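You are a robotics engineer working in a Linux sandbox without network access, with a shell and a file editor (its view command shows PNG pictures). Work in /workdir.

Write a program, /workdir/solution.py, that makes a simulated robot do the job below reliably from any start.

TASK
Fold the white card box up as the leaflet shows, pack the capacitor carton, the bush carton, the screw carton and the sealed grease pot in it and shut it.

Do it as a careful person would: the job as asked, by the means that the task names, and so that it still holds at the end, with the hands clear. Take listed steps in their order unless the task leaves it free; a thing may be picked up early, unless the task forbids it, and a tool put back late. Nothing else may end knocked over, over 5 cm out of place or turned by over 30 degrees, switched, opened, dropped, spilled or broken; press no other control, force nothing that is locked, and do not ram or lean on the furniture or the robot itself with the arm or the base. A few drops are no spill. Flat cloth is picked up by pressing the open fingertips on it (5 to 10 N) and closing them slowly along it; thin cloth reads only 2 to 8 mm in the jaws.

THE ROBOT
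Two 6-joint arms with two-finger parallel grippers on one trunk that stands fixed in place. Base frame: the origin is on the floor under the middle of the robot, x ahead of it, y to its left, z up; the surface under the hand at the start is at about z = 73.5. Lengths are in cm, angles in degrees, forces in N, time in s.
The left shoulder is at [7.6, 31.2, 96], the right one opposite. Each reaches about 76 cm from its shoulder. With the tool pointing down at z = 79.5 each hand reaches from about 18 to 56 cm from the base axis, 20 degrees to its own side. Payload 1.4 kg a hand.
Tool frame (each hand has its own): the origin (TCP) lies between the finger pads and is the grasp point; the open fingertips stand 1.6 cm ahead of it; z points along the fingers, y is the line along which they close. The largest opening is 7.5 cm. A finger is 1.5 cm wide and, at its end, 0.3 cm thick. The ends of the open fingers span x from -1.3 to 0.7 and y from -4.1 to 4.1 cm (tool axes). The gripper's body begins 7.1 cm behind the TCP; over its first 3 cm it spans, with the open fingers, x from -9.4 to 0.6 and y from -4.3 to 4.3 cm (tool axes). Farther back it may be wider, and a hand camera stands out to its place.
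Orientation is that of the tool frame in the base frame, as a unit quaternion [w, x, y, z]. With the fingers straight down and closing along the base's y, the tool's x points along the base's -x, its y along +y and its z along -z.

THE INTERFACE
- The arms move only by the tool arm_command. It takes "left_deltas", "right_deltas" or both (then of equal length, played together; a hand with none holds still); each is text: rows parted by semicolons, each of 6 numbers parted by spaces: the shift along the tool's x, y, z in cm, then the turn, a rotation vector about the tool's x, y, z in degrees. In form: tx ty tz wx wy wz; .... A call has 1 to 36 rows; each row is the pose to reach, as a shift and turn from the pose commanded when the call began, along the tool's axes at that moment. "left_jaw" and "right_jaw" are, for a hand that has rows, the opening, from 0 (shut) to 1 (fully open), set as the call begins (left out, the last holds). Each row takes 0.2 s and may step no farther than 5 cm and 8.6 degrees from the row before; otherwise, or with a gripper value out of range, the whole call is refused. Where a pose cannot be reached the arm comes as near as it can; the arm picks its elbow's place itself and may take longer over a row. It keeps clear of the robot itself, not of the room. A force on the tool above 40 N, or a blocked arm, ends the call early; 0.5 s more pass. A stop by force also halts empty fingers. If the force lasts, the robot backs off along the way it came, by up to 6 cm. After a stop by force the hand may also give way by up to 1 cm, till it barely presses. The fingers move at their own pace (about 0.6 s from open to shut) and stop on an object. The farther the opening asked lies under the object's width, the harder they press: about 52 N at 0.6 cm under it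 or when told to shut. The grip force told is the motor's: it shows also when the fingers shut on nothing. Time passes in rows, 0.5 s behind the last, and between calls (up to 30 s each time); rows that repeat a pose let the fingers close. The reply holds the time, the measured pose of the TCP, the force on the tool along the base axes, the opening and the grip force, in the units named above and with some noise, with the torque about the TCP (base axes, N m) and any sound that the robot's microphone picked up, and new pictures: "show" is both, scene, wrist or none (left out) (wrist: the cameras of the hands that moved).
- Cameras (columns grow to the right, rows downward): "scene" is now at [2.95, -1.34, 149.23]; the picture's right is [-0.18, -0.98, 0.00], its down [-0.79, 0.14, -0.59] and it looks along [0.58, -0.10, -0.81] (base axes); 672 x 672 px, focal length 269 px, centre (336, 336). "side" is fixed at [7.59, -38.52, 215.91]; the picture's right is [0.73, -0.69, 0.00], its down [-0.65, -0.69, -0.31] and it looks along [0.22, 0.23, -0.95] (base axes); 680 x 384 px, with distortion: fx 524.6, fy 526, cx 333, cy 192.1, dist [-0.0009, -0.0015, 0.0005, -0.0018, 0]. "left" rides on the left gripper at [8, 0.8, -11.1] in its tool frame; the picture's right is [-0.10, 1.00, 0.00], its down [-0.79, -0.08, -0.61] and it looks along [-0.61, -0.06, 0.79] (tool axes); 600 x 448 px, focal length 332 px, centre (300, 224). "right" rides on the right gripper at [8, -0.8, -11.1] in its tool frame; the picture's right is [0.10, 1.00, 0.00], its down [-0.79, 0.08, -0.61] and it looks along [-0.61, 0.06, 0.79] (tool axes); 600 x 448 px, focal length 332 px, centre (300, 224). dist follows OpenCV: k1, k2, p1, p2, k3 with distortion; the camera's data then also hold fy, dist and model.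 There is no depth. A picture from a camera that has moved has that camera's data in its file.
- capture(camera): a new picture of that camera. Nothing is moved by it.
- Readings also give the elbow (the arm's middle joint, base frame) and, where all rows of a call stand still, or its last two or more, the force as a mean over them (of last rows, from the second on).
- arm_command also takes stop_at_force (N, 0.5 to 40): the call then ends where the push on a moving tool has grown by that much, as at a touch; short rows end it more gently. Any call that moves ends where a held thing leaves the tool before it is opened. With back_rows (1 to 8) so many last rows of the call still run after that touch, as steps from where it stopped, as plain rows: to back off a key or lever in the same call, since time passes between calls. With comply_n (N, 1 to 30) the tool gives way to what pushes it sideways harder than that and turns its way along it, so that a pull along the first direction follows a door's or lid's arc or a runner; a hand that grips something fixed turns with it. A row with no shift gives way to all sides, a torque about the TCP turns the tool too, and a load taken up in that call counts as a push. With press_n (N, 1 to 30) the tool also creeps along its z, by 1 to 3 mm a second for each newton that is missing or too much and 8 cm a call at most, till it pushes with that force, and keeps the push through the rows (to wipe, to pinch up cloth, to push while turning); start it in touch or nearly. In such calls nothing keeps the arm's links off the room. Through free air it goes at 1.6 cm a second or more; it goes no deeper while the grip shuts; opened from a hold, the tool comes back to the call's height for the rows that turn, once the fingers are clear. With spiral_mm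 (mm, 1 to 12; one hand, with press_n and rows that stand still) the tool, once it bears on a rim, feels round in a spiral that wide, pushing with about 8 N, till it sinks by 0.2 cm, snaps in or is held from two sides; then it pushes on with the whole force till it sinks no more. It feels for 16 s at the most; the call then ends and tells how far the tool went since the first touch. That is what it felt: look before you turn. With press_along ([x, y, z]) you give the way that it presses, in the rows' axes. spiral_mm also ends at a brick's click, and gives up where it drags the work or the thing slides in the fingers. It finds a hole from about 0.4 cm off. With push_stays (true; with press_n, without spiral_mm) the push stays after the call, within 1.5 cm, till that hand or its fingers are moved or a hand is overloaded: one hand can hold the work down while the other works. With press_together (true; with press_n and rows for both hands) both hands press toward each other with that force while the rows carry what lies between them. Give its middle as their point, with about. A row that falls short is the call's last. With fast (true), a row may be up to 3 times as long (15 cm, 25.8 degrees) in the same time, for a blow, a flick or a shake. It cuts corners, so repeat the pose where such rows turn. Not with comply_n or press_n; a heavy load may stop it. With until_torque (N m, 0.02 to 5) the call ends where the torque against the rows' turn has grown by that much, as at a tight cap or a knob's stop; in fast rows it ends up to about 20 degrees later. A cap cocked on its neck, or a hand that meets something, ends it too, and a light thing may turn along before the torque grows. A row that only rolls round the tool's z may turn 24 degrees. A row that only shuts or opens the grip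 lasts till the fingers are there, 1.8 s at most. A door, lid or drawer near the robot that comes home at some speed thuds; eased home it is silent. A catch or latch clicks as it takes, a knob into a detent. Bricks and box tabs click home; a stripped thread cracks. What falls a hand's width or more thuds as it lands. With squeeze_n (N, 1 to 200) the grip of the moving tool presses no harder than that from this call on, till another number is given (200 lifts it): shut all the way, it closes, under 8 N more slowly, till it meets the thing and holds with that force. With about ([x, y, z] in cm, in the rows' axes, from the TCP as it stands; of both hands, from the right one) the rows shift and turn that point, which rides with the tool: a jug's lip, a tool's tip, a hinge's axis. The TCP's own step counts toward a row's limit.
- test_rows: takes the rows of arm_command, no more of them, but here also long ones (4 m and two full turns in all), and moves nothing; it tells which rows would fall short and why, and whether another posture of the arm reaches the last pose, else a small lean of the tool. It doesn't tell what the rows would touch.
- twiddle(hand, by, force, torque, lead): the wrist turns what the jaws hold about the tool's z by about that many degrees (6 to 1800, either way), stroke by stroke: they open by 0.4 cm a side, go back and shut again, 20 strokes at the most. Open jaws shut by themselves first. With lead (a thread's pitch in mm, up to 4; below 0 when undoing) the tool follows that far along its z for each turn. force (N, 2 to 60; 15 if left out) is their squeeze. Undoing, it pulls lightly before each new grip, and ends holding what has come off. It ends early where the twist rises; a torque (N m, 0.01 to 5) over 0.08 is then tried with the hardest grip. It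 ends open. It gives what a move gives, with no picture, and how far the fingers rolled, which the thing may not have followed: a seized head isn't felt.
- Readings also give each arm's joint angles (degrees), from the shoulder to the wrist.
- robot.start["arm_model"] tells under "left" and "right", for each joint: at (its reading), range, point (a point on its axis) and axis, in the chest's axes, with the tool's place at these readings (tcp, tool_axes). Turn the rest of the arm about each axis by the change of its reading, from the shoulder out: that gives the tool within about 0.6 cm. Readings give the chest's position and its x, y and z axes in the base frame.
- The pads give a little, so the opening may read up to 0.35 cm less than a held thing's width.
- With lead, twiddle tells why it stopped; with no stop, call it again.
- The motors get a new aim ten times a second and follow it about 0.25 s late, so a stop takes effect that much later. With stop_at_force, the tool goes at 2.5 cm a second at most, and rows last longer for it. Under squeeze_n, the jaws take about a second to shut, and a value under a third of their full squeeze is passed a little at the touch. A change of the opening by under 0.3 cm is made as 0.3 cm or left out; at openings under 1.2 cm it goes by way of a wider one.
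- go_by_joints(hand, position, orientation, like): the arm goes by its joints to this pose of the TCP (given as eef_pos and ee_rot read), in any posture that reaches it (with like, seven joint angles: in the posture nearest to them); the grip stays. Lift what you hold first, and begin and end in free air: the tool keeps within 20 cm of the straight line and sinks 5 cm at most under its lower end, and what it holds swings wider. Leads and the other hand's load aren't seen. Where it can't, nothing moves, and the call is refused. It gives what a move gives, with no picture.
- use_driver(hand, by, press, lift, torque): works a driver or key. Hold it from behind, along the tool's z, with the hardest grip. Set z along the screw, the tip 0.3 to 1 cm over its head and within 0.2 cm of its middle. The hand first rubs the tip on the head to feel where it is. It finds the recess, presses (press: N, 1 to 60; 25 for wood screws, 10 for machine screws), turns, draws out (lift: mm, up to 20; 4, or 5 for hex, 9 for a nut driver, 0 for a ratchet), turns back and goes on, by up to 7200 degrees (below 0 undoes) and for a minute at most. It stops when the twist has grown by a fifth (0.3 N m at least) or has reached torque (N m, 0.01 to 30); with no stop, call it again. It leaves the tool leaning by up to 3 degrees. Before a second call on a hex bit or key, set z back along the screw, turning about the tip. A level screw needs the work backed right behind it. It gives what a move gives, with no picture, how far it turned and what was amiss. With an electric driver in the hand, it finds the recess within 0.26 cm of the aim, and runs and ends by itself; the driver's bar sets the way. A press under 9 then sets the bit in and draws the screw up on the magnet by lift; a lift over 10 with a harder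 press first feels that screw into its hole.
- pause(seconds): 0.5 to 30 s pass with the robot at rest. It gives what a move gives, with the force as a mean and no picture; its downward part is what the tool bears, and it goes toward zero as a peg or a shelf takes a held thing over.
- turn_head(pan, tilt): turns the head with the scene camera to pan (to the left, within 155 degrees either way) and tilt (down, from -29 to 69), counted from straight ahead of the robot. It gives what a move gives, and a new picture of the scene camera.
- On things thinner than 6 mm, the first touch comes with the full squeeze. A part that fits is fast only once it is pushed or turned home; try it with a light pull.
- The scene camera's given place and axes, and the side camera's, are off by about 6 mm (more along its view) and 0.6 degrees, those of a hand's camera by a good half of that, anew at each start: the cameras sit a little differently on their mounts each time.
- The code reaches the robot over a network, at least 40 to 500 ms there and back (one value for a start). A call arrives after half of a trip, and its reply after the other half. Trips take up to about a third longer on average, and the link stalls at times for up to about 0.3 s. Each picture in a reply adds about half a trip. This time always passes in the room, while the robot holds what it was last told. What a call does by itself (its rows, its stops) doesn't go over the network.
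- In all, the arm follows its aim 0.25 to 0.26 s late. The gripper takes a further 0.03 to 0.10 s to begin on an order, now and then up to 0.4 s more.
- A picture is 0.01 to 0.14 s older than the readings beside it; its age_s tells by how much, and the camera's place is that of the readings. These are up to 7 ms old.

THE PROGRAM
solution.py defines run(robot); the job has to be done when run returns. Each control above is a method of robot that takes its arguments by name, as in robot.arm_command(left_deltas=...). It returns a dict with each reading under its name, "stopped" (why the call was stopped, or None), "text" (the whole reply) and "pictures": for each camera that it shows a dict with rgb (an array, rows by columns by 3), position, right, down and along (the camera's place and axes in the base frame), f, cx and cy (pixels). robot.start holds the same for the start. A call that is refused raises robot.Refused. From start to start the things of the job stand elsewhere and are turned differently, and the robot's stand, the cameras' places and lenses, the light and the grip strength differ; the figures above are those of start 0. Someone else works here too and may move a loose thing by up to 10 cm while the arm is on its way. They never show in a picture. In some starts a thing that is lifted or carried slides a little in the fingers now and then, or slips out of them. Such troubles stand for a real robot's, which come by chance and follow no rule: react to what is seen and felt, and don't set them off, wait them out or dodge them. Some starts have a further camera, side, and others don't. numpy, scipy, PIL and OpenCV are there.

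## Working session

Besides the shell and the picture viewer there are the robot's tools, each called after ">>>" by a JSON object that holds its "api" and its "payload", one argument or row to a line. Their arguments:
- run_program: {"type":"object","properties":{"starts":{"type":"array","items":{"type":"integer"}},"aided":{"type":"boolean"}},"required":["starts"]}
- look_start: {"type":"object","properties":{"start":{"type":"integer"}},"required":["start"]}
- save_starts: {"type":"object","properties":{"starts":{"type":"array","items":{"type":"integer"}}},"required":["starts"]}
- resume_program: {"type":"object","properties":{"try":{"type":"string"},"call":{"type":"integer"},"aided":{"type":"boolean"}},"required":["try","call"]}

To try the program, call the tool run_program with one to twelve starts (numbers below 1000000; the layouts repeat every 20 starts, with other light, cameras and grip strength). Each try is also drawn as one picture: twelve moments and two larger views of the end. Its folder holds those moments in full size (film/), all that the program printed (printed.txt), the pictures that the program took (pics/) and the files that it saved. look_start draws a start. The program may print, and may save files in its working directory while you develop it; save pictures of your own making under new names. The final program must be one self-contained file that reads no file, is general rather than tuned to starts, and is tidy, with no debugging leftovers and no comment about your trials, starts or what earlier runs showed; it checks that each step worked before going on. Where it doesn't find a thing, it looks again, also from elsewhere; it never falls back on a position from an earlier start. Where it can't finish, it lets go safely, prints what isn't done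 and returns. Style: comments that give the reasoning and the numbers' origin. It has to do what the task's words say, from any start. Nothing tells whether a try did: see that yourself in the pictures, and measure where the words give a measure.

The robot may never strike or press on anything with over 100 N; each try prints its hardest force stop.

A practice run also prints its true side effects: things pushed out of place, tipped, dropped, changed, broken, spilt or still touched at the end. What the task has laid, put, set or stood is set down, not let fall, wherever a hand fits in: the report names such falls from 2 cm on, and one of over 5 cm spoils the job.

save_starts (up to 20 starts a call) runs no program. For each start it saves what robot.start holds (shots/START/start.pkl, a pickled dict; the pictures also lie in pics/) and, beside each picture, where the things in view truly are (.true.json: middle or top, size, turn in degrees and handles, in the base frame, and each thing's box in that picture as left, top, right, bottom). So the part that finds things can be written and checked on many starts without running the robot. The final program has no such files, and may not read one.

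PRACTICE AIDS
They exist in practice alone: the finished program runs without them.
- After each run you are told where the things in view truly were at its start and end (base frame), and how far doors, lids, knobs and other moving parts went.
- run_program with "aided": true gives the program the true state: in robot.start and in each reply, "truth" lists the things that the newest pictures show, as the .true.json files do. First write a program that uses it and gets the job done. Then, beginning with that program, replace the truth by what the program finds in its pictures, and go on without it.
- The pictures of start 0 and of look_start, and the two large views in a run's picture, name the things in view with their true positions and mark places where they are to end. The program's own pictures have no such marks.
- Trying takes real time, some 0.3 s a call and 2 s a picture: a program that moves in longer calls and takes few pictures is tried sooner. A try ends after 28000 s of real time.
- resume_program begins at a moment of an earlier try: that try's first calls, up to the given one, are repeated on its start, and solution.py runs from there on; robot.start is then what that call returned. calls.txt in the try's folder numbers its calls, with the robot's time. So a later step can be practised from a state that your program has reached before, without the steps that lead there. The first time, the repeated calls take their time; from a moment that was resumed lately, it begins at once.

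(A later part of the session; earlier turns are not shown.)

>>> {"api": "run_program", "payload": {
  "starts": [116,117,120,124,125,126,127,128,129,130,131,132],
  "aided": true
}}

```text
start 116: the program ran to its end; ended at 1243 s after 708 calls; force stops 0; side effects: none; picture: runs/099_start116/film.png
truly, at the start (base frame, cm): white card box middle [44.9, -8.2, 73.6], turned 177.0 degrees; capacitor carton middle [42.2, 22.8, 75.8], turned 98.0 degrees; white card box inside top [44.9, -8.3, 73.8], turned 177.0 degrees; bush carton middle [47.1, 30.7, 75.7], turned 98.0 degrees; screw carton middle [53.1, 24.5, 75.6], turned 98.0 degrees; sealed grease pot middle [57.0, 32.1, 75.7], turned 98.0 degrees; white card box right side middle [33.1, -7.5, 73.6], turned to 0.0 degrees (shut 90.0, open 0.0); white card box right front ear middle [33.8, 3.7, 73.6], turned to -0.0 degrees (shut 90.0, open 0.0); white card box right back ear middle [32.5, -18.7, 73.6], turned to 0.0 degrees (shut 90.0, open 0.0); spares board middle [49.1, 27.4, 74.1], turned 98.0 degrees; white card box front wall middle [45.6, 3.1, 73.6], turned to -0.0 degrees (shut 90.0, open 0.0); white card box wall top middle [45.7, 6.1, 73.6], turned to -0.0 degrees (shut 90.0, open 0.0); white card box back wall middle [44.2, -19.5, 73.6], turned to -0.0 degrees (shut 90.0, open 0.0); white card box inner wall middle [45.9, 9.0, 73.6], turned to -0.0 degrees (shut 90.0, open 0.0); white card box right lid wing middle [32.9, -30.0, 73.6], turned to 0.0 degrees (shut 90.0, open 0.0); white card box left side middle [56.7, -8.9, 73.6], turned to 0.0 degrees (shut 90.0, open 0.0)
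truly, at the end (base frame, cm): white card box middle [39.3, -9.1, 73.6], turned -176.0 degrees; capacitor carton middle [35.3, -7.1, 74.9], turned 154.0 degrees; white card box inside top [39.3, -9.3, 73.8], turned -176.0 degrees; bush carton middle [35.5, -13.5, 74.8], turned 169.0 degrees; screw carton middle [43.4, -6.2, 74.7], turned 95.0 degrees; sealed grease pot middle [42.3, -11.9, 74.9], turned 63.0 degrees; white card box right back ear middle [33.6, -17.9, 76.4], turned to 89.5 degrees (shut 90.0, open 0.0); spares board middle [49.1, 27.4, 74.1], turned 98.0 degrees; white card box back wall middle [39.9, -17.8, 76.3], turned to 87.4 degrees (shut 90.0, open 0.0); white card box left back ear middle [46.1, -17.0, 76.4], turned to 89.5 degrees (shut 90.0, open 0.0); white card box right lid wing middle [30.6, -10.0, 77.4], turned to 89.0 degrees (shut 90.0, open 0.0); white card box lid middle [39.3, -9.8, 79.4], turned to 89.5 degrees (shut 90.0, open 0.0); white card box right side middle [30.1, -9.7, 76.3], turned to 89.0 degrees (shut 90.0, open 0.0)
truly, parts that move: white card box right side turns from 90 (shut) to 0 (open) degrees: 0 at the start, 0 to 141.1 on the way, 89 at the end; white card box right front ear turns from 90 (shut) to 0 (open) degrees: -0 at the start, -13.4 to 165.9 on the way, 89.6 at the end; white card box right back ear turns from 90 (shut) to 0 (open) degrees: 0 at the start, -13.3 to 167.9 on the way, 89.5 at the end; white card box front wall turns from 90 (shut) to 0 (open) degrees: -0 at the start, -0.2 to 90.6 on the way, 89.6 at the end; white card box wall top turns from 90 (shut) to 0 (open) degrees: -0 at the start, -0.2 to 80.6 on the way, 77.2 at the end; white card box back wall turns from 90 (shut) to 0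 (open) degrees: -0 at the start, -1.3 to 90.5 on the way, 87.4 at the end; white card box inner wall turns from 90 (shut) to 0 (open) degrees: -0 at the start, -0.1 to 124.9 on the way, 101.8 at the end; white card box right lid wing turns from 90 (shut) to 0 (open) degrees: 0 at the start, 0 to 161.5 on the way, 89 at the end

start 117: the program ran to its end; ended at 1281 s after 716 calls; force stops 1, the hardest at 40 N; side effects: none; picture: runs/099_start117/film.png
truly, at the start (base frame, cm): white card box middle [33.2, -7.6, 73.6], turned 175.0 degrees; capacitor carton middle [36.4, 35.3, 75.8], turned 11.0 degrees; white card box inside top [33.2, -7.7, 73.8], turned 175.0 degrees; bush carton middle [44.5, 30.8, 75.7], turned 11.0 degrees; screw carton middle [38.6, 24.5, 75.6], turned 11.0 degrees; sealed grease pot middle [46.4, 21.0, 75.7], turned 11.0 degrees; white card box right side middle [21.5, -6.5, 73.6], turned to 0.0 degrees (shut 90.0, open 0.0); white card box right front ear middle [22.5, 4.7, 73.6], turned to -0.0 degrees (shut 90.0, open 0.0); white card box front wall middle [34.3, 3.7, 73.6], turned to -0.0 degrees (shut 90.0, open 0.0); white card box wall top middle [34.6, 6.7, 73.6], turned to -0.0 degrees (shut 90.0, open 0.0); white card box inner wall middle [34.8, 9.6, 73.6], turned to -0.0 degrees (shut 90.0, open 0.0); white card box right back ear middle [20.4, -17.7, 73.6], turned to 0.0 degrees (shut 90.0, open 0.0); white card box back wall middle [32.2, -18.8, 73.6], turned to -0.0 degrees (shut 90.0, open 0.0); white card box left side middle [45.0, -8.7, 73.6], turned to 0.0 degrees (shut 90.0, open 0.0); white card box left front ear middle [46.0, 2.5, 73.6], turned to -0.0 degrees (shut 90.0, open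 0.0); spares board middle [41.3, 28.6, 74.1], turned 11.0 degrees
truly, at the end (base frame, cm): white card box middle [39.2, -8.6, 73.6], turned -177.0 degrees; capacitor carton middle [35.0, -6.2, 74.9], turned -27.0 degrees; white card box inside top [39.2, -8.8, 73.8], turned -177.0 degrees; bush carton middle [35.2, -13.2, 74.8], turned -12.0 degrees; screw carton middle [43.4, -5.5, 74.7], turned -88.0 degrees; sealed grease pot middle [42.7, -12.2, 74.9], turned 11.0 degrees; spares board middle [41.3, 28.6, 74.1], turned 11.0 degrees; white card box right back ear middle [33.4, -17.3, 76.3], turned to 89.7 degrees (shut 90.0, open 0.0); white card box back wall middle [39.7, -17.4, 76.3], turned to 87.6 degrees (shut 90.0, open 0.0); white card box left back ear middle [45.9, -16.7, 76.3], turned to 89.7 degrees (shut 90.0, open 0.0); white card box right lid wing middle [30.5, -9.4, 77.0], turned to 89.3 degrees (shut 90.0, open 0.0); white card box lid middle [39.3, -9.4, 79.1], turned to 91.6 degrees (shut 90.0, open 0.0)
truly, parts that move: white card box right side turns from 90 (shut) to 0 (open) degrees: 0 at the start, 0 to 142 on the way, 89.2 at the end; white card box right front ear turns from 90 (shut) to 0 (open) degrees: -0 at the start, -15.2 to 167.2 on the way, 89.6 at the end; white card box front wall turns from 90 (shut) to 0 (open) degrees: -0 at the start, -0.4 to 90.6 on the way, 89.6 at the end; white card box wall top turns from 90 (shut) to 0 (open) degrees: -0 at the start, -0.4 to 79.5 on the way, 76 at the end; white card box inner wall turns from 90 (shut) to 0 (open) degrees: -0 at the start, -0 to 124.3 on the way, 103 at the end; white card box right back ear turns from 90 (shut) to 0 (open) degrees: 0 at the start, -15.2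 to 169.4 on the way, 89.7 at the end; white card box back wall turns from 90 (shut) to 0 (open) degrees: -0 at the start, -0.2 to 90.5 on the way, 87.6 at the end; white card box left side turns from 90 (shut) to 0 (open) degrees: 0 at the start, 0 to 147.2 on the way, 88.8 at the end

start 120: the program ran to its end; ended at 1538 s after 848 calls; force stops 1, the hardest at 44 N; side effects: none; picture: runs/099_start120/film.png
truly, at the start (base frame, cm): white card box middle [50.9, -21.1, 73.6], turned 151.0 degrees; capacitor carton middle [58.8, 26.7, 75.8], turned -54.0 degrees; white card box inside top [50.8, -21.2, 73.8], turned 151.0 degrees; bush carton middle [58.0, 17.5, 75.7], turned -54.0 degrees; screw carton middle [49.8, 20.3, 75.6], turned -54.0 degrees; sealed grease pot middle [49.8, 11.7, 75.7], turned -54.0 degrees; white card box right side middle [40.6, -15.3, 73.6], turned to 0.0 degrees (shut 90.0, open 0.0); white card box right back ear middle [35.1, -25.1, 73.6], turned to 0.0 degrees (shut 90.0, open 0.0); white card box right front ear middle [46.1, -5.5, 73.6], turned to -0.0 degrees (shut 90.0, open 0.0); white card box right lid wing middle [30.5, -35.4, 73.6], turned to 0.0 degrees (shut 90.0, open 0.0); white card box back wall middle [45.3, -30.9, 73.6], turned to -0.0 degrees (shut 90.0, open 0.0); white card box front wall middle [56.4, -11.2, 73.6], turned to -0.0 degrees (shut 90.0, open 0.0); white card box wall top middle [57.9, -8.6, 73.6], turned to -0.0 degrees (shut 90.0, open 0.0); white card box inner wall middle [59.3, -6.0, 73.6], turned to -0.0 degrees (shut 90.0, open 0.0); white card box lid middle [40.1, -40.4, 73.6], turned to -0.0 degrees (shut 90.0, open 0.0); spares board middle [54.7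, 19.5, 74.1], turned -54.0 degrees
truly, at the end (base frame, cm): white card box middle [41.7, -7.6, 73.6], turned -178.0 degrees; capacitor carton middle [37.7, -5.3, 74.9], turned -102.0 degrees; white card box inside top [41.7, -7.7, 73.8], turned -178.0 degrees; bush carton middle [37.9, -11.9, 74.8], turned -13.0 degrees; screw carton middle [46.1, -4.5, 74.7], turned -88.0 degrees; sealed grease pot middle [45.5, -10.8, 74.9], turned -46.0 degrees; white card box right back ear middle [35.8, -16.2, 76.3], turned to 89.6 degrees (shut 90.0, open 0.0); white card box back wall middle [42.0, -16.3, 76.3], turned to 87.6 degrees (shut 90.0, open 0.0); white card box left back ear middle [48.3, -15.6, 76.3], turned to 89.5 degrees (shut 90.0, open 0.0)
truly, parts that move: white card box right side turns from 90 (shut) to 0 (open) degrees: 0 at the start, 0 to 138.6 on the way, 89.2 at the end; white card box right back ear turns from 90 (shut) to 0 (open) degrees: 0 at the start, -7.7 to 168.2 on the way, 89.6 at the end; white card box right front ear turns from 90 (shut) to 0 (open) degrees: -0 at the start, -7.7 to 165.2 on the way, 89.6 at the end; white card box right lid wing turns from 90 (shut) to 0 (open) degrees: 0 at the start, 0 to 168.2 on the way, 93.6 at the end; white card box back wall turns from 90 (shut) to 0 (open) degrees: -0 at the start, -0.8 to 90.5 on the way, 87.6 at the end; white card box front wall turns from 90 (shut) to 0 (open) degrees: -0 at the start, -1.5 to 90.5 on the way, 89.6 at the end; white card box wall top turns from 90 (shut) to 0 (open) degrees: -0 at the start, -0.7 to 82.9 on the way, 78.9 at the end; white card box inner wall turns from 90 (shut) to 0 (open) degrees: -0 at the start, -0 to 125.4 on the way, 100.1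 at the end

start 124: the program ran to its end; ended at 1398 s after 717 calls; force stops 1, the hardest at 41 N; side effects: none; picture: runs/099_start124/film.png
truly, at the start (base frame, cm): white card box middle [32.1, -14.6, 73.6], turned -179.0 degrees; capacitor carton middle [29.1, 11.8, 75.8], turned 157.0 degrees; white card box inside top [32.1, -14.8, 73.8], turned -179.0 degrees; bush carton middle [25.0, 20.1, 75.7], turned 157.0 degrees; screw carton middle [33.4, 21.9, 75.6], turned 157.0 degrees; sealed grease pot middle [28.9, 29.3, 75.7], turned 157.0 degrees; white card box front wall middle [31.8, -3.3, 73.6], turned to -0.0 degrees (shut 90.0, open 0.0); spares board middle [28.8, 20.1, 74.1], turned 157.0 degrees; white card box wall top middle [31.7, -0.3, 73.6], turned to -0.0 degrees (shut 90.0, open 0.0); white card box right front ear middle [20.0, -3.6, 73.6], turned to -0.0 degrees (shut 90.0, open 0.0); white card box inner wall middle [31.7, 2.7, 73.6], turned to -0.0 degrees (shut 90.0, open 0.0); white card box right side middle [20.3, -14.9, 73.6], turned to 0.0 degrees (shut 90.0, open 0.0); white card box left front ear middle [43.6, -3.1, 73.6], turned to -0.0 degrees (shut 90.0, open 0.0); white card box left side middle [43.9, -14.3, 73.6], turned to 0.0 degrees (shut 90.0, open 0.0); white card box back wall middle [32.4, -25.9, 73.6], turned to -0.0 degrees (shut 90.0, open 0.0); white card box right back ear middle [20.6, -26.1, 73.6], turned to 0.0 degrees (shut 90.0, open 0.0)
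truly, at the end (base frame, cm): white card box middle [39.4, -8.9, 73.6], turned -178.0 degrees; capacitor carton middle [35.8, -6.7, 74.9], turned -72.0 degrees; bush carton middle [42.5, -11.9, 74.8], turned -163.0 degrees; screw carton middle [43.4, -5.8, 74.7], turned 20.0 degrees; sealed grease pot middle [35.1, -13.3, 74.9], turned 113.0 degrees; spares board middle [28.8, 20.1, 74.1], turned 157.0 degrees; white card box right back ear middle [33.4, -17.4, 76.3], turned to 89.6 degrees (shut 90.0, open 0.0); white card box back wall middle [39.7, -17.6, 76.3], turned to 87.6 degrees (shut 90.0, open 0.0); white card box left back ear middle [45.9, -17.0, 76.3], turned to 89.6 degrees (shut 90.0, open 0.0); white card box right lid wing middle [30.6, -9.5, 77.0], turned to 88.6 degrees (shut 90.0, open 0.0); white card box lid middle [39.4, -9.6, 79.1], turned to 91.6 degrees (shut 90.0, open 0.0)
truly, parts that move: white card box front wall turns from 90 (shut) to 0 (open) degrees: -0 at the start, -0.7 to 90.6 on the way, 89.6 at the end; white card box wall top turns from 90 (shut) to 0 (open) degrees: -0 at the start, -0.4 to 81.2 on the way, 77.2 at the end; white card box right front ear turns from 90 (shut) to 0 (open) degrees: -0 at the start, -20 to 164.2 on the way, 89.6 at the end; white card box inner wall turns from 90 (shut) to 0 (open) degrees: -0 at the start, -0 to 125 on the way, 101.9 at the end; white card box right side turns from 90 (shut) to 0 (open) degrees: 0 at the start, 0 to 145.5 on the way, 89.2 at the end; white card box left front ear turns from 90 (shut) to 0 (open) degrees: -0 at the start, -23.3 to 165.7 on the way, 89.6 at the end; white card box left side turns from 90 (shut) to 0 (open) degrees: 0 at the start, 0 to 146.7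 on the way, 88.8 at the end; white card box back wall turns from 90 (shut) to 0 (open) degrees: -0 at the start, -0.8 to 90.5 on the way, 87.6 at the end

start 125: the program ran to its end; ended at 1430 s after 695 calls; force stops 0; side effects: none; picture: runs/099_start125/film.png
truly, at the start (base frame, cm): white card box middle [41.6, -18.5, 73.6], turned -171.0 degrees; capacitor carton middle [58.9, 30.7, 75.8], turned -7.0 degrees; white card box inside top [41.6, -18.7, 73.8], turned -171.0 degrees; bush carton middle [65.2, 24.0, 75.7], turned -7.0 degrees; screw carton middle [57.6, 19.8, 75.6], turned -7.0 degrees; sealed grease pot middle [64.0, 14.0, 75.7], turned -7.0 degrees; white card box right front ear middle [28.1, -9.2, 73.6], turned to -0.0 degrees (shut 90.0, open 0.0); white card box front wall middle [39.8, -7.3, 73.6], turned to -0.0 degrees (shut 90.0, open 0.0); white card box wall top middle [39.3, -4.4, 73.6], turned to -0.0 degrees (shut 90.0, open 0.0); white card box inner wall middle [38.9, -1.5, 73.6], turned to -0.0 degrees (shut 90.0, open 0.0); white card box right side middle [29.9, -20.4, 73.6], turned to 0.0 degrees (shut 90.0, open 0.0); white card box left front ear middle [51.4, -5.6, 73.6], turned to -0.0 degrees (shut 90.0, open 0.0); white card box left side middle [53.2, -16.7, 73.6], turned to 0.0 degrees (shut 90.0, open 0.0); white card box right back ear middle [31.7, -31.5, 73.6], turned to 0.0 degrees (shut 90.0, open 0.0); white card box back wall middle [43.3, -29.7, 73.6], turned to -0.0 degrees (shut 90.0, open 0.0); white card box left back ear middle [55.0, -27.8, 73.6], turned to 0.0 degrees (shut 90.0, open 0.0)
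truly, at the end (base frame, cm): white card box middle [39.3, -8.4, 73.6], turned -177.0 degrees; capacitor carton middle [35.7, -6.4, 74.9], turned 4.0 degrees; white card box inside top [39.3, -8.6, 73.8], turned -177.0 degrees; bush carton middle [36.7, -11.6, 74.8], turned -132.0 degrees; screw carton middle [43.5, -5.5, 74.7], turned -86.0 degrees; sealed grease pot middle [43.2, -11.7, 74.9], turned 9.0 degrees; white card box right back ear middle [33.5, -17.1, 76.3], turned to 89.4 degrees (shut 90.0, open 0.0); white card box back wall middle [39.8, -17.2, 76.3], turned to 87.5 degrees (shut 90.0, open 0.0); white card box left back ear middle [46.0, -16.4, 76.3], turned to 89.6 degrees (shut 90.0, open 0.0); white card box right lid wing middle [30.7, -9.2, 77.3], turned to 92.3 degrees (shut 90.0, open 0.0); white card box lid middle [39.3, -9.1, 79.3], turned to 90.1 degrees (shut 90.0, open 0.0)
truly, parts that move: white card box right front ear turns from 90 (shut) to 0 (open) degrees: -0 at the start, -10.9 to 170 on the way, 89.6 at the end; white card box front wall turns from 90 (shut) to 0 (open) degrees: -0 at the start, -0.2 to 90.6 on the way, 89.6 at the end; white card box wall top turns from 90 (shut) to 0 (open) degrees: -0 at the start, -1.3 to 80.9 on the way, 77.3 at the end; white card box inner wall turns from 90 (shut) to 0 (open) degrees: -0 at the start, -0 to 124.8 on the way, 101.7 at the end; white card box right side turns from 90 (shut) to 0 (open) degrees: 0 at the start, 0 to 141.8 on the way, 89.1 at the end; white card box left front ear turns from 90 (shut) to 0 (open) degrees: -0 at the start, -28.7 to 164.9 on the way, 89.6 at the end; white card box left side turns from 90 (shut) to 0 (open) degrees: 0 at the start, 0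 to 148.8 on the way, 88.8 at the end; white card box right back ear turns from 90 (shut) to 0 (open) degrees: 0 at the start, -11 to 167.7 on the way, 89.4 at the end

start 126: the program ran to its end; ended at 1422 s after 710 calls; force stops 1, the hardest at 40 N; side effects: none; picture: runs/099_start126/film.png
truly, at the start (base frame, cm): white card box middle [46.7, -27.6, 73.6], turned -171.0 degrees; capacitor carton middle [59.6, 12.2, 75.8], turned -109.0 degrees; white card box inside top [46.7, -27.8, 73.8], turned -171.0 degrees; bush carton middle [51.7, 7.6, 75.7], turned -109.0 degrees; screw carton middle [49.3, 15.9, 75.6], turned -109.0 degrees; sealed grease pot middle [42.2, 10.9, 75.7], turned -109.0 degrees; white card box right front ear middle [33.3, -18.3, 73.6], turned to -0.0 degrees (shut 90.0, open 0.0); white card box right side middle [35.0, -29.4, 73.6], turned to 0.0 degrees (shut 90.0, open 0.0); white card box wall top middle [44.5, -13.5, 73.6], turned to -0.0 degrees (shut 90.0, open 0.0); white card box front wall middle [45.0, -16.4, 73.6], turned to -0.0 degrees (shut 90.0, open 0.0); white card box inner wall middle [44.1, -10.6, 73.6], turned to -0.0 degrees (shut 90.0, open 0.0); white card box right back ear middle [36.7, -40.5, 73.6], turned to 0.0 degrees (shut 90.0, open 0.0); white card box left front ear middle [56.6, -14.7, 73.6], turned to -0.0 degrees (shut 90.0, open 0.0); white card box back wall middle [48.4, -38.8, 73.6], turned to -0.0 degrees (shut 90.0, open 0.0); white card box left side middle [58.4, -25.8, 73.6], turned to 0.0 degrees (shut 90.0, open 0.0); spares board middle [51.4, 11.4, 74.1], turned -109.0 degrees
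truly, at the end (base frame, cm): white card box middle [38.8, -8.8, 73.6], turned -178.0 degrees; capacitor carton middle [34.5, -6.5, 74.9], turned -72.0 degrees; bush carton middle [34.8, -13.0, 74.8], turned -13.0 degrees; screw carton middle [42.8, -6.0, 74.7], turned -87.0 degrees; sealed grease pot middle [42.2, -12.1, 74.9], turned -81.0 degrees; white card box right back ear middle [32.9, -17.5, 76.3], turned to 89.6 degrees (shut 90.0, open 0.0); white card box back wall middle [39.2, -17.6, 76.3], turned to 87.5 degrees (shut 90.0, open 0.0); white card box left back ear middle [45.4, -16.9, 76.3], turned to 89.6 degrees (shut 90.0, open 0.0); white card box right lid wing middle [30.2, -9.6, 77.1], turned to 91.9 degrees (shut 90.0, open 0.0); white card box lid middle [38.8, -9.6, 79.2], turned to 91.0 degrees (shut 90.0, open 0.0)
truly, parts that move: white card box right front ear turns from 90 (shut) to 0 (open) degrees: -0 at the start, -16.4 to 168.1 on the way, 89.6 at the end; white card box right side turns from 90 (shut) to 0 (open) degrees: 0 at the start, 0 to 143.8 on the way, 89.1 at the end; white card box wall top turns from 90 (shut) to 0 (open) degrees: -0 at the start, -0.1 to 81.6 on the way, 77.6 at the end; white card box front wall turns from 90 (shut) to 0 (open) degrees: -0 at the start, -0.1 to 90.5 on the way, 89.6 at the end; white card box inner wall turns from 90 (shut) to 0 (open) degrees: -0 at the start, -0 to 125.6 on the way, 101.5 at the end; white card box right back ear turns from 90 (shut) to 0 (open) degrees: 0 at the start, -16.5 to 168 on the way, 89.6 at the end; white card box left front ear turns from 90 (shut) to 0 (open) degrees: -0 at the start, -25.1 to 164.8 on the way, 89.6 at the end; white card box back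 wall turns from 90 (shut) to 0 (open) degrees: -0 at the start, -0.8 to 90.5 on the way, 87.5 at the end

start 127: the program ran to its end; ended at 1405 s after 741 calls; force stops 0; side effects: none; picture: runs/099_start127/film.png
truly, at the start (base frame, cm): white card box middle [45.7, -11.3, 73.6], turned -168.0 degrees; capacitor carton middle [35.4, 13.8, 75.8], turned 93.0 degrees; white card box inside top [45.8, -11.5, 73.8], turned -168.0 degrees; bush carton middle [41.1, 21.1, 75.7], turned 93.0 degrees; screw carton middle [46.4, 14.4, 75.6], turned 93.0 degrees; sealed grease pot middle [51.1, 21.6, 75.7], turned 93.0 degrees; white card box right front ear middle [31.8, -2.9, 73.6], turned to -0.0 degrees (shut 90.0, open 0.0); spares board middle [42.8, 17.7, 74.1], turned 93.0 degrees; white card box right side middle [34.2, -13.9, 73.6], turned to 0.0 degrees (shut 90.0, open 0.0); white card box inner wall middle [42.1, 5.5, 73.6], turned to -0.0 degrees (shut 90.0, open 0.0); white card box front wall middle [43.3, -0.3, 73.6], turned to -0.0 degrees (shut 90.0, open 0.0); white card box wall top middle [42.7, 2.6, 73.6], turned to -0.0 degrees (shut 90.0, open 0.0); white card box right back ear middle [36.6, -24.8, 73.6], turned to 0.0 degrees (shut 90.0, open 0.0); white card box back wall middle [48.1, -22.4, 73.6], turned to -0.0 degrees (shut 90.0, open 0.0); white card box left front ear middle [54.9, 2.2, 73.6], turned to -0.0 degrees (shut 90.0, open 0.0); white card box left side middle [57.3, -8.8, 73.6], turned to 0.0 degrees (shut 90.0, open 0.0)
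truly, at the end (base frame, cm): white card box middle [39.3, -8.6, 73.6], turned -177.0 degrees; capacitor carton middle [35.7, -6.7, 74.9], turned 152.0 degrees; white card box inside top [39.3, -8.8, 73.8], turned -177.0 degrees; bush carton middle [35.5, -13.0, 74.8], turned 166.0 degrees; screw carton middle [43.5, -6.7, 74.7], turned 94.0 degrees; sealed grease pot middle [42.6, -11.7, 74.9], turned 35.0 degrees; white card box right back ear middle [33.5, -17.3, 76.3], turned to 89.6 degrees (shut 90.0, open 0.0); white card box back wall middle [39.7, -17.4, 76.3], turned to 87.5 degrees (shut 90.0, open 0.0); spares board middle [42.8, 17.7, 74.1], turned 93.0 degrees; white card box left back ear middle [46.0, -16.6, 76.3], turned to 89.6 degrees (shut 90.0, open 0.0); white card box right lid wing middle [30.5, -9.4, 77.1], turned to 87.9 degrees (shut 90.0, open 0.0); white card box lid middle [39.3, -9.4, 79.2], turned to 90.7 degrees (shut 90.0, open 0.0)
truly, parts that move: white card box right front ear turns from 90 (shut) to 0 (open) degrees: -0 at the start, -27.5 to 165.8 on the way, 89.6 at the end; white card box right side turns from 90 (shut) to 0 (open) degrees: 0 at the start, 0 to 148.2 on the way, 89.1 at the end; white card box inner wall turns from 90 (shut) to 0 (open) degrees: -0 at the start, -0 to 125.2 on the way, 102.1 at the end; white card box front wall turns from 90 (shut) to 0 (open) degrees: -0 at the start, -0.1 to 90.6 on the way, 89.6 at the end; white card box wall top turns from 90 (shut) to 0 (open) degrees: -0 at the start, -1.3 to 80.5 on the way, 77 at the end; white card box right back ear turns from 90 (shut) to 0 (open) degrees: 0 at the start, -27.7 to 169.4 on the way, 89.6 at the end; white card box back wall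 turns from 90 (shut) to 0 (open) degrees: -0 at the start, -1.2 to 90.5 on the way, 87.5 at the end; white card box left front ear turns from 90 (shut) to 0 (open) degrees: -0 at the start, -24.1 to 164.5 on the way, 89.6 at the end

start 128: the program ran to its end; ended at 1366 s after 728 calls; force stops 0; side effects: none; picture: runs/099_start128/film.png
truly, at the start (base frame, cm): white card box middle [40.6, -18.4, 73.6], turned -178.0 degrees; capacitor carton middle [55.3, 15.8, 75.8], turned -123.0 degrees; white card box inside top [40.6, -18.6, 73.8], turned -178.0 degrees; bush carton middle [46.4, 13.2, 75.7], turned -123.0 degrees; screw carton middle [46.1, 21.8, 75.6], turned -123.0 degrees; sealed grease pot middle [38.1, 18.7, 75.7], turned -123.0 degrees; white card box right front ear middle [28.4, -7.6, 73.6], turned to -0.0 degrees (shut 90.0, open 0.0); white card box front wall middle [40.2, -7.1, 73.6], turned to -0.0 degrees (shut 90.0, open 0.0); white card box right side middle [28.8, -18.8, 73.6], turned to -0.0 degrees (shut 90.0, open 0.0); spares board middle [47.1, 17.0, 74.1], turned -123.0 degrees; white card box wall top middle [40.1, -4.1, 73.6], turned to -0.0 degrees (shut 90.0, open 0.0); white card box inner wall middle [40.0, -1.2, 73.6], turned to -0.0 degrees (shut 90.0, open 0.0); white card box right back ear middle [29.2, -30.1, 73.6], turned to 0.0 degrees (shut 90.0, open 0.0); white card box left front ear middle [52.0, -6.8, 73.6], turned to -0.0 degrees (shut 90.0, open 0.0); white card box back wall middle [41.0, -29.8, 73.6], turned to -0.0 degrees (shut 90.0, open 0.0); white card box left side middle [52.4, -18.0, 73.6], turned to 0.0 degrees (shut 90.0, open 0.0)
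truly, at the end (base frame, cm): white card box middle [39.3, -8.6, 73.6], turned -177.0 degrees; capacitor carton middle [35.2, -6.4, 74.9], turned 153.0 degrees; bush carton middle [36.3, -13.1, 74.8], turned -12.0 degrees; sealed grease pot middle [43.0, -12.0, 74.9], turned -43.0 degrees; white card box right back ear middle [33.4, -17.3, 76.3], turned to 89.6 degrees (shut 90.0, open 0.0); white card box back wall middle [39.7, -17.4, 76.3], turned to 87.6 degrees (shut 90.0, open 0.0); white card box left back ear middle [45.9, -16.6, 76.3], turned to 89.6 degrees (shut 90.0, open 0.0); spares board middle [47.1, 17.0, 74.1], turned -123.0 degrees; white card box right lid wing middle [30.5, -9.4, 77.1], turned to 88.4 degrees (shut 90.0, open 0.0); white card box lid middle [39.3, -9.3, 79.1], turned to 91.1 degrees (shut 90.0, open 0.0)
truly, parts that move: white card box right front ear turns from 90 (shut) to 0 (open) degrees: -0 at the start, -17.5 to 167.3 on the way, 89.6 at the end; white card box front wall turns from 90 (shut) to 0 (open) degrees: -0 at the start, -0.1 to 90.6 on the way, 89.6 at the end; white card box right side turns from 90 (shut) to 0 (open) degrees: -0 at the start, -0 to 144.3 on the way, 89.1 at the end; white card box wall top turns from 90 (shut) to 0 (open) degrees: -0 at the start, -0.4 to 81.4 on the way, 77.9 at the end; white card box inner wall turns from 90 (shut) to 0 (open) degrees: -0 at the start, -0 to 125 on the way, 101.1 at the end; white card box right back ear turns from 90 (shut) to 0 (open) degrees: 0 at the start, -17.7 to 169.3 on the way, 89.6 at the end; white card box left front ear turns from 90 (shut) to 0 (open) degrees: -0 at the start, -17.5 to 165.5 on the way, 89.6 at the end; white card box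 back wall turns from 90 (shut) to 0 (open) degrees: -0 at the start, -0.5 to 90.5 on the way, 87.6 at the end

start 129: the program ran to its end; ended at 1385 s after 710 calls; force stops 0; side effects: none; picture: runs/099_start129/film.png
truly, at the start (base frame, cm): white card box middle [40.3, -24.7, 73.6], turned -142.0 degrees; capacitor carton middle [38.6, 25.1, 75.8], turned 16.0 degrees; white card box inside top [40.5, -24.8, 73.8], turned -142.0 degrees; bush carton middle [47.0, 21.3, 75.7], turned 16.0 degrees; screw carton middle [41.7, 14.6, 75.6], turned 16.0 degrees; sealed grease pot middle [49.8, 11.7, 75.7], turned 16.0 degrees; white card box wall top middle [31.4, -13.4, 73.6], turned to -0.0 degrees (shut 90.0, open 0.0); white card box inner wall middle [29.6, -11.1, 73.6], turned to -0.0 degrees (shut 90.0, open 0.0); white card box front wall middle [33.3, -15.8, 73.6], turned to -0.0 degrees (shut 90.0, open 0.0); white card box left front ear middle [42.6, -8.5, 73.6], turned to -0.0 degrees (shut 90.0, open 0.0); white card box right front ear middle [24.1, -23.2, 73.6], turned to -0.0 degrees (shut 90.0, open 0.0); white card box left side middle [49.6, -17.3, 73.6], turned to 0.0 degrees (shut 90.0, open 0.0); white card box right side middle [31.1, -32.0, 73.6], turned to 0.0 degrees (shut 90.0, open 0.0); white card box back wall middle [47.4, -33.5, 73.6], turned to -0.0 degrees (shut 90.0, open 0.0); white card box left back ear middle [56.6, -26.1, 73.6], turned to 0.0 degrees (shut 90.0, open 0.0); white card box right back ear middle [38.1, -40.8, 73.6], turned to 0.0 degrees (shut 90.0, open 0.0)
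truly, at the end (base frame, cm): white card box middle [39.1, -8.2, 73.6], turned -176.0 degrees; capacitor carton middle [35.4, -6.2, 74.9], turned -26.0 degrees; white card box inside top [39.1, -8.3, 73.8], turned -176.0 degrees; bush carton middle [35.3, -12.6, 74.8], turned -11.0 degrees; screw carton middle [43.0, -4.9, 74.7], turned -86.0 degrees; sealed grease pot middle [42.6, -11.8, 74.9], turned 39.0 degrees; white card box right back ear middle [33.4, -16.9, 76.3], turned to 89.6 degrees (shut 90.0, open 0.0); white card box back wall middle [39.7, -16.9, 76.3], turned to 87.6 degrees (shut 90.0, open 0.0); spares board middle [44.1, 18.9, 74.1], turned 16.0 degrees; white card box left back ear middle [45.9, -16.1, 76.3], turned to 89.6 degrees (shut 90.0, open 0.0); white card box right lid wing middle [30.4, -9.1, 77.0], turned to 89.6 degrees (shut 90.0, open 0.0)
truly, parts that move: white card box wall top turns from 90 (shut) to 0 (open) degrees: -0 at the start, -0.7 to 82.9 on the way, 79.3 at the end; white card box inner wall turns from 90 (shut) to 0 (open) degrees: -0 at the start, -0 to 124.7 on the way, 99.8 at the end; white card box front wall turns from 90 (shut) to 0 (open) degrees: -0 at the start, -0.1 to 90.6 on the way, 89.6 at the end; white card box left front ear turns from 90 (shut) to 0 (open) degrees: -0 at the start, -21.5 to 164.6 on the way, 89.6 at the end; white card box right front ear turns from 90 (shut) to 0 (open) degrees: -0 at the start, -14.2 to 165.7 on the way, 89.6 at the end; white card box left side turns from 90 (shut) to 0 (open) degrees: 0 at the start, 0 to 146 on the way, 88.9 at the end; white card box right side turns from 90 (shut) to 0 (open) degrees: 0 at the start, 0 to 141.5 on the way, 89.2 at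 the end; white card box back wall turns from 90 (shut) to 0 (open) degrees: -0 at the start, -0.7 to 90.5 on the way, 87.6 at the end

start 130: the program ran to its end; ended at 1347 s after 701 calls; force stops 1, the hardest at 40 N; side effects: none; picture: runs/099_start130/film.png
truly, at the start (base frame, cm): white card box middle [36.9, -18.7, 73.6], turned -173.0 degrees; capacitor carton middle [41.2, 9.3, 75.8], turned 152.0 degrees; white card box inside top [37.0, -18.9, 73.8], turned -173.0 degrees; bush carton middle [37.8, 17.8, 75.7], turned 152.0 degrees; screw carton middle [46.4, 19.0, 75.6], turned 152.0 degrees; sealed grease pot middle [42.5, 26.7, 75.7], turned 152.0 degrees; white card box front wall middle [35.5, -7.5, 73.6], turned to -0.0 degrees (shut 90.0, open 0.0); spares board middle [41.6, 17.5, 74.1], turned 152.0 degrees; white card box wall top middle [35.1, -4.5, 73.6], turned to -0.0 degrees (shut 90.0, open 0.0); white card box inner wall middle [34.7, -1.6, 73.6], turned to -0.0 degrees (shut 90.0, open 0.0); white card box right front ear middle [23.8, -9.1, 73.6], turned to -0.0 degrees (shut 90.0, open 0.0); white card box right side middle [25.2, -20.2, 73.6], turned to 0.0 degrees (shut 90.0, open 0.0); white card box left front ear middle [47.2, -6.1, 73.6], turned to -0.0 degrees (shut 90.0, open 0.0); white card box left side middle [48.6, -17.2, 73.6], turned to 0.0 degrees (shut 90.0, open 0.0); white card box back wall middle [38.4, -30.0, 73.6], turned to -0.0 degrees (shut 90.0, open 0.0); white card box right back ear middle [26.7, -31.4, 73.6], turned to 0.0 degrees (shut 90.0, open 0.0)
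truly, at the end (base frame, cm): white card box middle [39.3, -8.4, 73.6], turned -178.0 degrees; capacitor carton middle [35.4, -5.9, 74.9], turned 153.0 degrees; white card box inside top [39.3, -8.6, 73.8], turned -178.0 degrees; bush carton middle [35.5, -12.8, 74.8], turned 168.0 degrees; screw carton middle [43.4, -5.7, 74.7], turned 93.0 degrees; sealed grease pot middle [42.8, -12.1, 74.9], turned 128.0 degrees; white card box right back ear middle [33.4, -17.0, 76.3], turned to 89.7 degrees (shut 90.0, open 0.0); white card box back wall middle [39.7, -17.2, 76.3], turned to 87.6 degrees (shut 90.0, open 0.0); spares board middle [41.6, 17.5, 74.1], turned 152.0 degrees; white card box left back ear middle [45.9, -16.5, 76.3], turned to 89.7 degrees (shut 90.0, open 0.0); white card box right lid wing middle [30.6, -9.1, 77.0], turned to 89.2 degrees (shut 90.0, open 0.0); white card box lid middle [39.4, -9.1, 79.1], turned to 91.4 degrees (shut 90.0, open 0.0)
truly, parts that move: white card box front wall turns from 90 (shut) to 0 (open) degrees: -0 at the start, -0.3 to 90.6 on the way, 89.6 at the end; white card box wall top turns from 90 (shut) to 0 (open) degrees: -0 at the start, -0.7 to 81 on the way, 76.9 at the end; white card box inner wall turns from 90 (shut) to 0 (open) degrees: -0 at the start, -0 to 127.7 on the way, 102.1 at the end; white card box right front ear turns from 90 (shut) to 0 (open) degrees: -0 at the start, -20.9 to 167.5 on the way, 89.6 at the end; white card box right side turns from 90 (shut) to 0 (open) degrees: 0 at the start, 0 to 145.9 on the way, 89.2 at the end; white card box left front ear turns from 90 (shut) to 0 (open) degrees: -0 at the start, -23.1 to 163.6 on the way, 89.6 at the end; white card box left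 side turns from 90 (shut) to 0 (open) degrees: 0 at the start, 0 to 146.6 on the way, 88.8 at the end; white card box back wall turns from 90 (shut) to 0 (open) degrees: -0 at the start, -1.1 to 90.5 on the way, 87.6 at the end

start 131: the program ran to its end; ended at 1404 s after 703 calls; force stops 0; side effects: none; picture: runs/099_start131/film.png
truly, at the start (base frame, cm): white card box middle [35.3, -17.5, 73.6], turned -168.0 degrees; capacitor carton middle [42.2, 22.7, 75.8], turned 62.0 degrees; white card box inside top [35.3, -17.6, 73.8], turned -168.0 degrees; bush carton middle [50.8, 26.1, 75.7], turned 62.0 degrees; screw carton middle [52.0, 17.6, 75.6], turned 62.0 degrees; sealed grease pot middle [59.7, 21.5, 75.7], turned 62.0 degrees; spares board middle [50.5, 22.3, 74.1], turned 62.0 degrees; white card box right front ear middle [21.4, -8.8, 73.6], turned to -0.0 degrees (shut 90.0, open 0.0); white card box front wall middle [33.0, -6.4, 73.6], turned to -0.0 degrees (shut 90.0, open 0.0); white card box wall top middle [32.4, -3.4, 73.6], turned to -0.0 degrees (shut 90.0, open 0.0); white card box inner wall middle [31.8, -0.6, 73.6], turned to -0.0 degrees (shut 90.0, open 0.0); white card box right side middle [23.7, -19.8, 73.6], turned to 0.0 degrees (shut 90.0, open 0.0); white card box left front ear middle [44.6, -4.1, 73.6], turned to -0.0 degrees (shut 90.0, open 0.0); white card box left side middle [46.8, -15.1, 73.6], turned to 0.0 degrees (shut 90.0, open 0.0); white card box right back ear middle [26.0, -30.9, 73.6], turned to 0.0 degrees (shut 90.0, open 0.0); white card box back wall middle [37.5, -28.6, 73.6], turned to -0.0 degrees (shut 90.0, open 0.0)
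truly, at the end (base frame, cm): white card box middle [39.3, -8.8, 73.6], turned -179.0 degrees; capacitor carton middle [35.9, -6.8, 74.9], turned -28.0 degrees; white card box inside top [39.3, -9.0, 73.8], turned -179.0 degrees; bush carton middle [35.8, -13.2, 74.8], turned -13.0 degrees; screw carton middle [43.6, -6.3, 74.7], turned 92.0 degrees; sealed grease pot middle [43.0, -12.8, 74.9], turned 26.0 degrees; white card box right back ear middle [33.3, -17.3, 76.3], turned to 89.6 degrees (shut 90.0, open 0.0); white card box back wall middle [39.6, -17.6, 76.3], turned to 87.5 degrees (shut 90.0, open 0.0); white card box left back ear middle [45.8, -17.0, 76.3], turned to 89.6 degrees (shut 90.0, open 0.0); spares board middle [50.5, 22.3, 74.1], turned 62.0 degrees; white card box right lid wing middle [30.6, -9.3, 77.1], turned to 89.3 degrees (shut 90.0, open 0.0); white card box lid middle [39.4, -9.5, 79.2], turned to 90.7 degrees (shut 90.0, open 0.0)
truly, parts that move: white card box right front ear turns from 90 (shut) to 0 (open) degrees: -0 at the start, -17.7 to 168.2 on the way, 89.6 at the end; white card box front wall turns from 90 (shut) to 0 (open) degrees: -0 at the start, -0.1 to 90.5 on the way, 89.6 at the end; white card box wall top turns from 90 (shut) to 0 (open) degrees: -0 at the start, -1.4 to 80.4 on the way, 77.1 at the end; white card box inner wall turns from 90 (shut) to 0 (open) degrees: -0 at the start, -0 to 125.6 on the way, 101.9 at the end; white card box right side turns from 90 (shut) to 0 (open) degrees: 0 at the start, 0 to 144.4 on the way, 89.1 at the end; white card box left front ear turns from 90 (shut) to 0 (open) degrees: -0 at the start, -26.8 to 162.9 on the way, 89.6 at the end; white card box left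 side turns from 90 (shut) to 0 (open) degrees: 0 at the start, 0 to 147.9 on the way, 88.8 at the end; white card box right back ear turns from 90 (shut) to 0 (open) degrees: 0 at the start, -17.9 to 170 on the way, 89.6 at the end

start 132: the program ran to its end; ended at 1622 s after 773 calls; force stops 7, the hardest at 50 N; side effects: none; picture: runs/099_start132/film.png
truly, at the start (base frame, cm): white card box middle [25.9, -14.9, 73.6], turned 175.0 degrees; capacitor carton middle [33.6, 30.2, 75.8], turned -16.0 degrees; white card box inside top [25.9, -15.0, 73.8], turned 175.0 degrees; bush carton middle [38.7, 22.5, 75.7], turned -16.0 degrees; screw carton middle [30.6, 19.6, 75.6], turned -16.0 degrees; sealed grease pot middle [36.0, 12.9, 75.7], turned -16.0 degrees; white card box front wall middle [26.9, -3.6, 73.6], turned to -0.0 degrees (shut 90.0, open 0.0); white card box wall top middle [27.2, -0.6, 73.6], turned to -0.0 degrees (shut 90.0, open 0.0); white card box inner wall middle [27.5, 2.3, 73.6], turned to -0.0 degrees (shut 90.0, open 0.0); white card box left front ear middle [38.7, -4.8, 73.6], turned to -0.0 degrees (shut 90.0, open 0.0); white card box left side middle [37.6, -16.0, 73.6], turned to -0.0 degrees (shut 90.0, open 0.0); white card box right side middle [14.1, -13.8, 73.6], turned to -0.0 degrees (shut 90.0, open 0.0); spares board middle [35.0, 22.0, 74.1], turned -16.0 degrees; white card box back wall middle [24.8, -26.2, 73.6], turned to -0.0 degrees (shut 90.0, open 0.0); white card box left back ear middle [36.6, -27.2, 73.6], turned to 0.0 degrees (shut 90.0, open 0.0); white card box right back ear middle [13.1, -25.0, 73.6], turned to 0.0 degrees (shut 90.0, open 0.0)
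truly, at the end (base frame, cm): white card box middle [39.1, -8.6, 73.6], turned -176.0 degrees; capacitor carton middle [34.9, -6.8, 74.9], turned -25.0 degrees; white card box inside top [39.1, -8.8, 73.8], turned -176.0 degrees; bush carton middle [35.3, -12.9, 74.8], turned -9.0 degrees; screw carton middle [43.2, -5.7, 74.7], turned -85.0 degrees; sealed grease pot middle [42.5, -11.8, 74.9], turned -73.0 degrees; spares board middle [35.0, 22.0, 74.1], turned -16.0 degrees; white card box right back ear middle [33.5, -17.4, 76.3], turned to 89.6 degrees (shut 90.0, open 0.0); white card box back wall middle [39.8, -17.4, 76.3], turned to 87.6 degrees (shut 90.0, open 0.0); white card box left back ear middle [46.0, -16.5, 76.3], turned to 89.5 degrees (shut 90.0, open 0.0); white card box right lid wing middle [30.4, -9.6, 77.1], turned to 88.7 degrees (shut 90.0, open 0.0); white card box right side middle [30.0, -9.3, 76.3], turned to 89.2 degrees (shut 90.0, open 0.0); white card box lid middle [39.2, -9.3, 79.1], turned to 91.2 degrees (shut 90.0, open 0.0)
truly, parts that move: white card box front wall turns from 90 (shut) to 0 (open) degrees: -0 at the start, -0.3 to 90.5 on the way, 89.6 at the end; white card box wall top turns from 90 (shut) to 0 (open) degrees: -0 at the start, -1.4 to 80.7 on the way, 76.5 at the end; white card box inner wall turns from 90 (shut) to 0 (open) degrees: -0 at the start, -0 to 126.2 on the way, 102.6 at the end; white card box left front ear turns from 90 (shut) to 0 (open) degrees: -0 at the start, -29.3 to 162.6 on the way, 89.6 at the end; white card box left side turns from 90 (shut) to 0 (open) degrees: -0 at the start, -0 to 148.9 on the way, 89.8 at the end; white card box right side turns from 90 (shut) to 0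 (open) degrees: -0 at the start, -0 to 144.3 on the way, 89.2 at the end; white card box back wall turns from 90 (shut) to 0 (open) degrees: -0 at the start, -0.4 to 90.5 on the way, 87.6 at the end; white card box left back ear turns from 90 (shut) to 0 (open) degrees: 0 at the start, -29.6 to 165.7 on the way, 89.5 at the end
```

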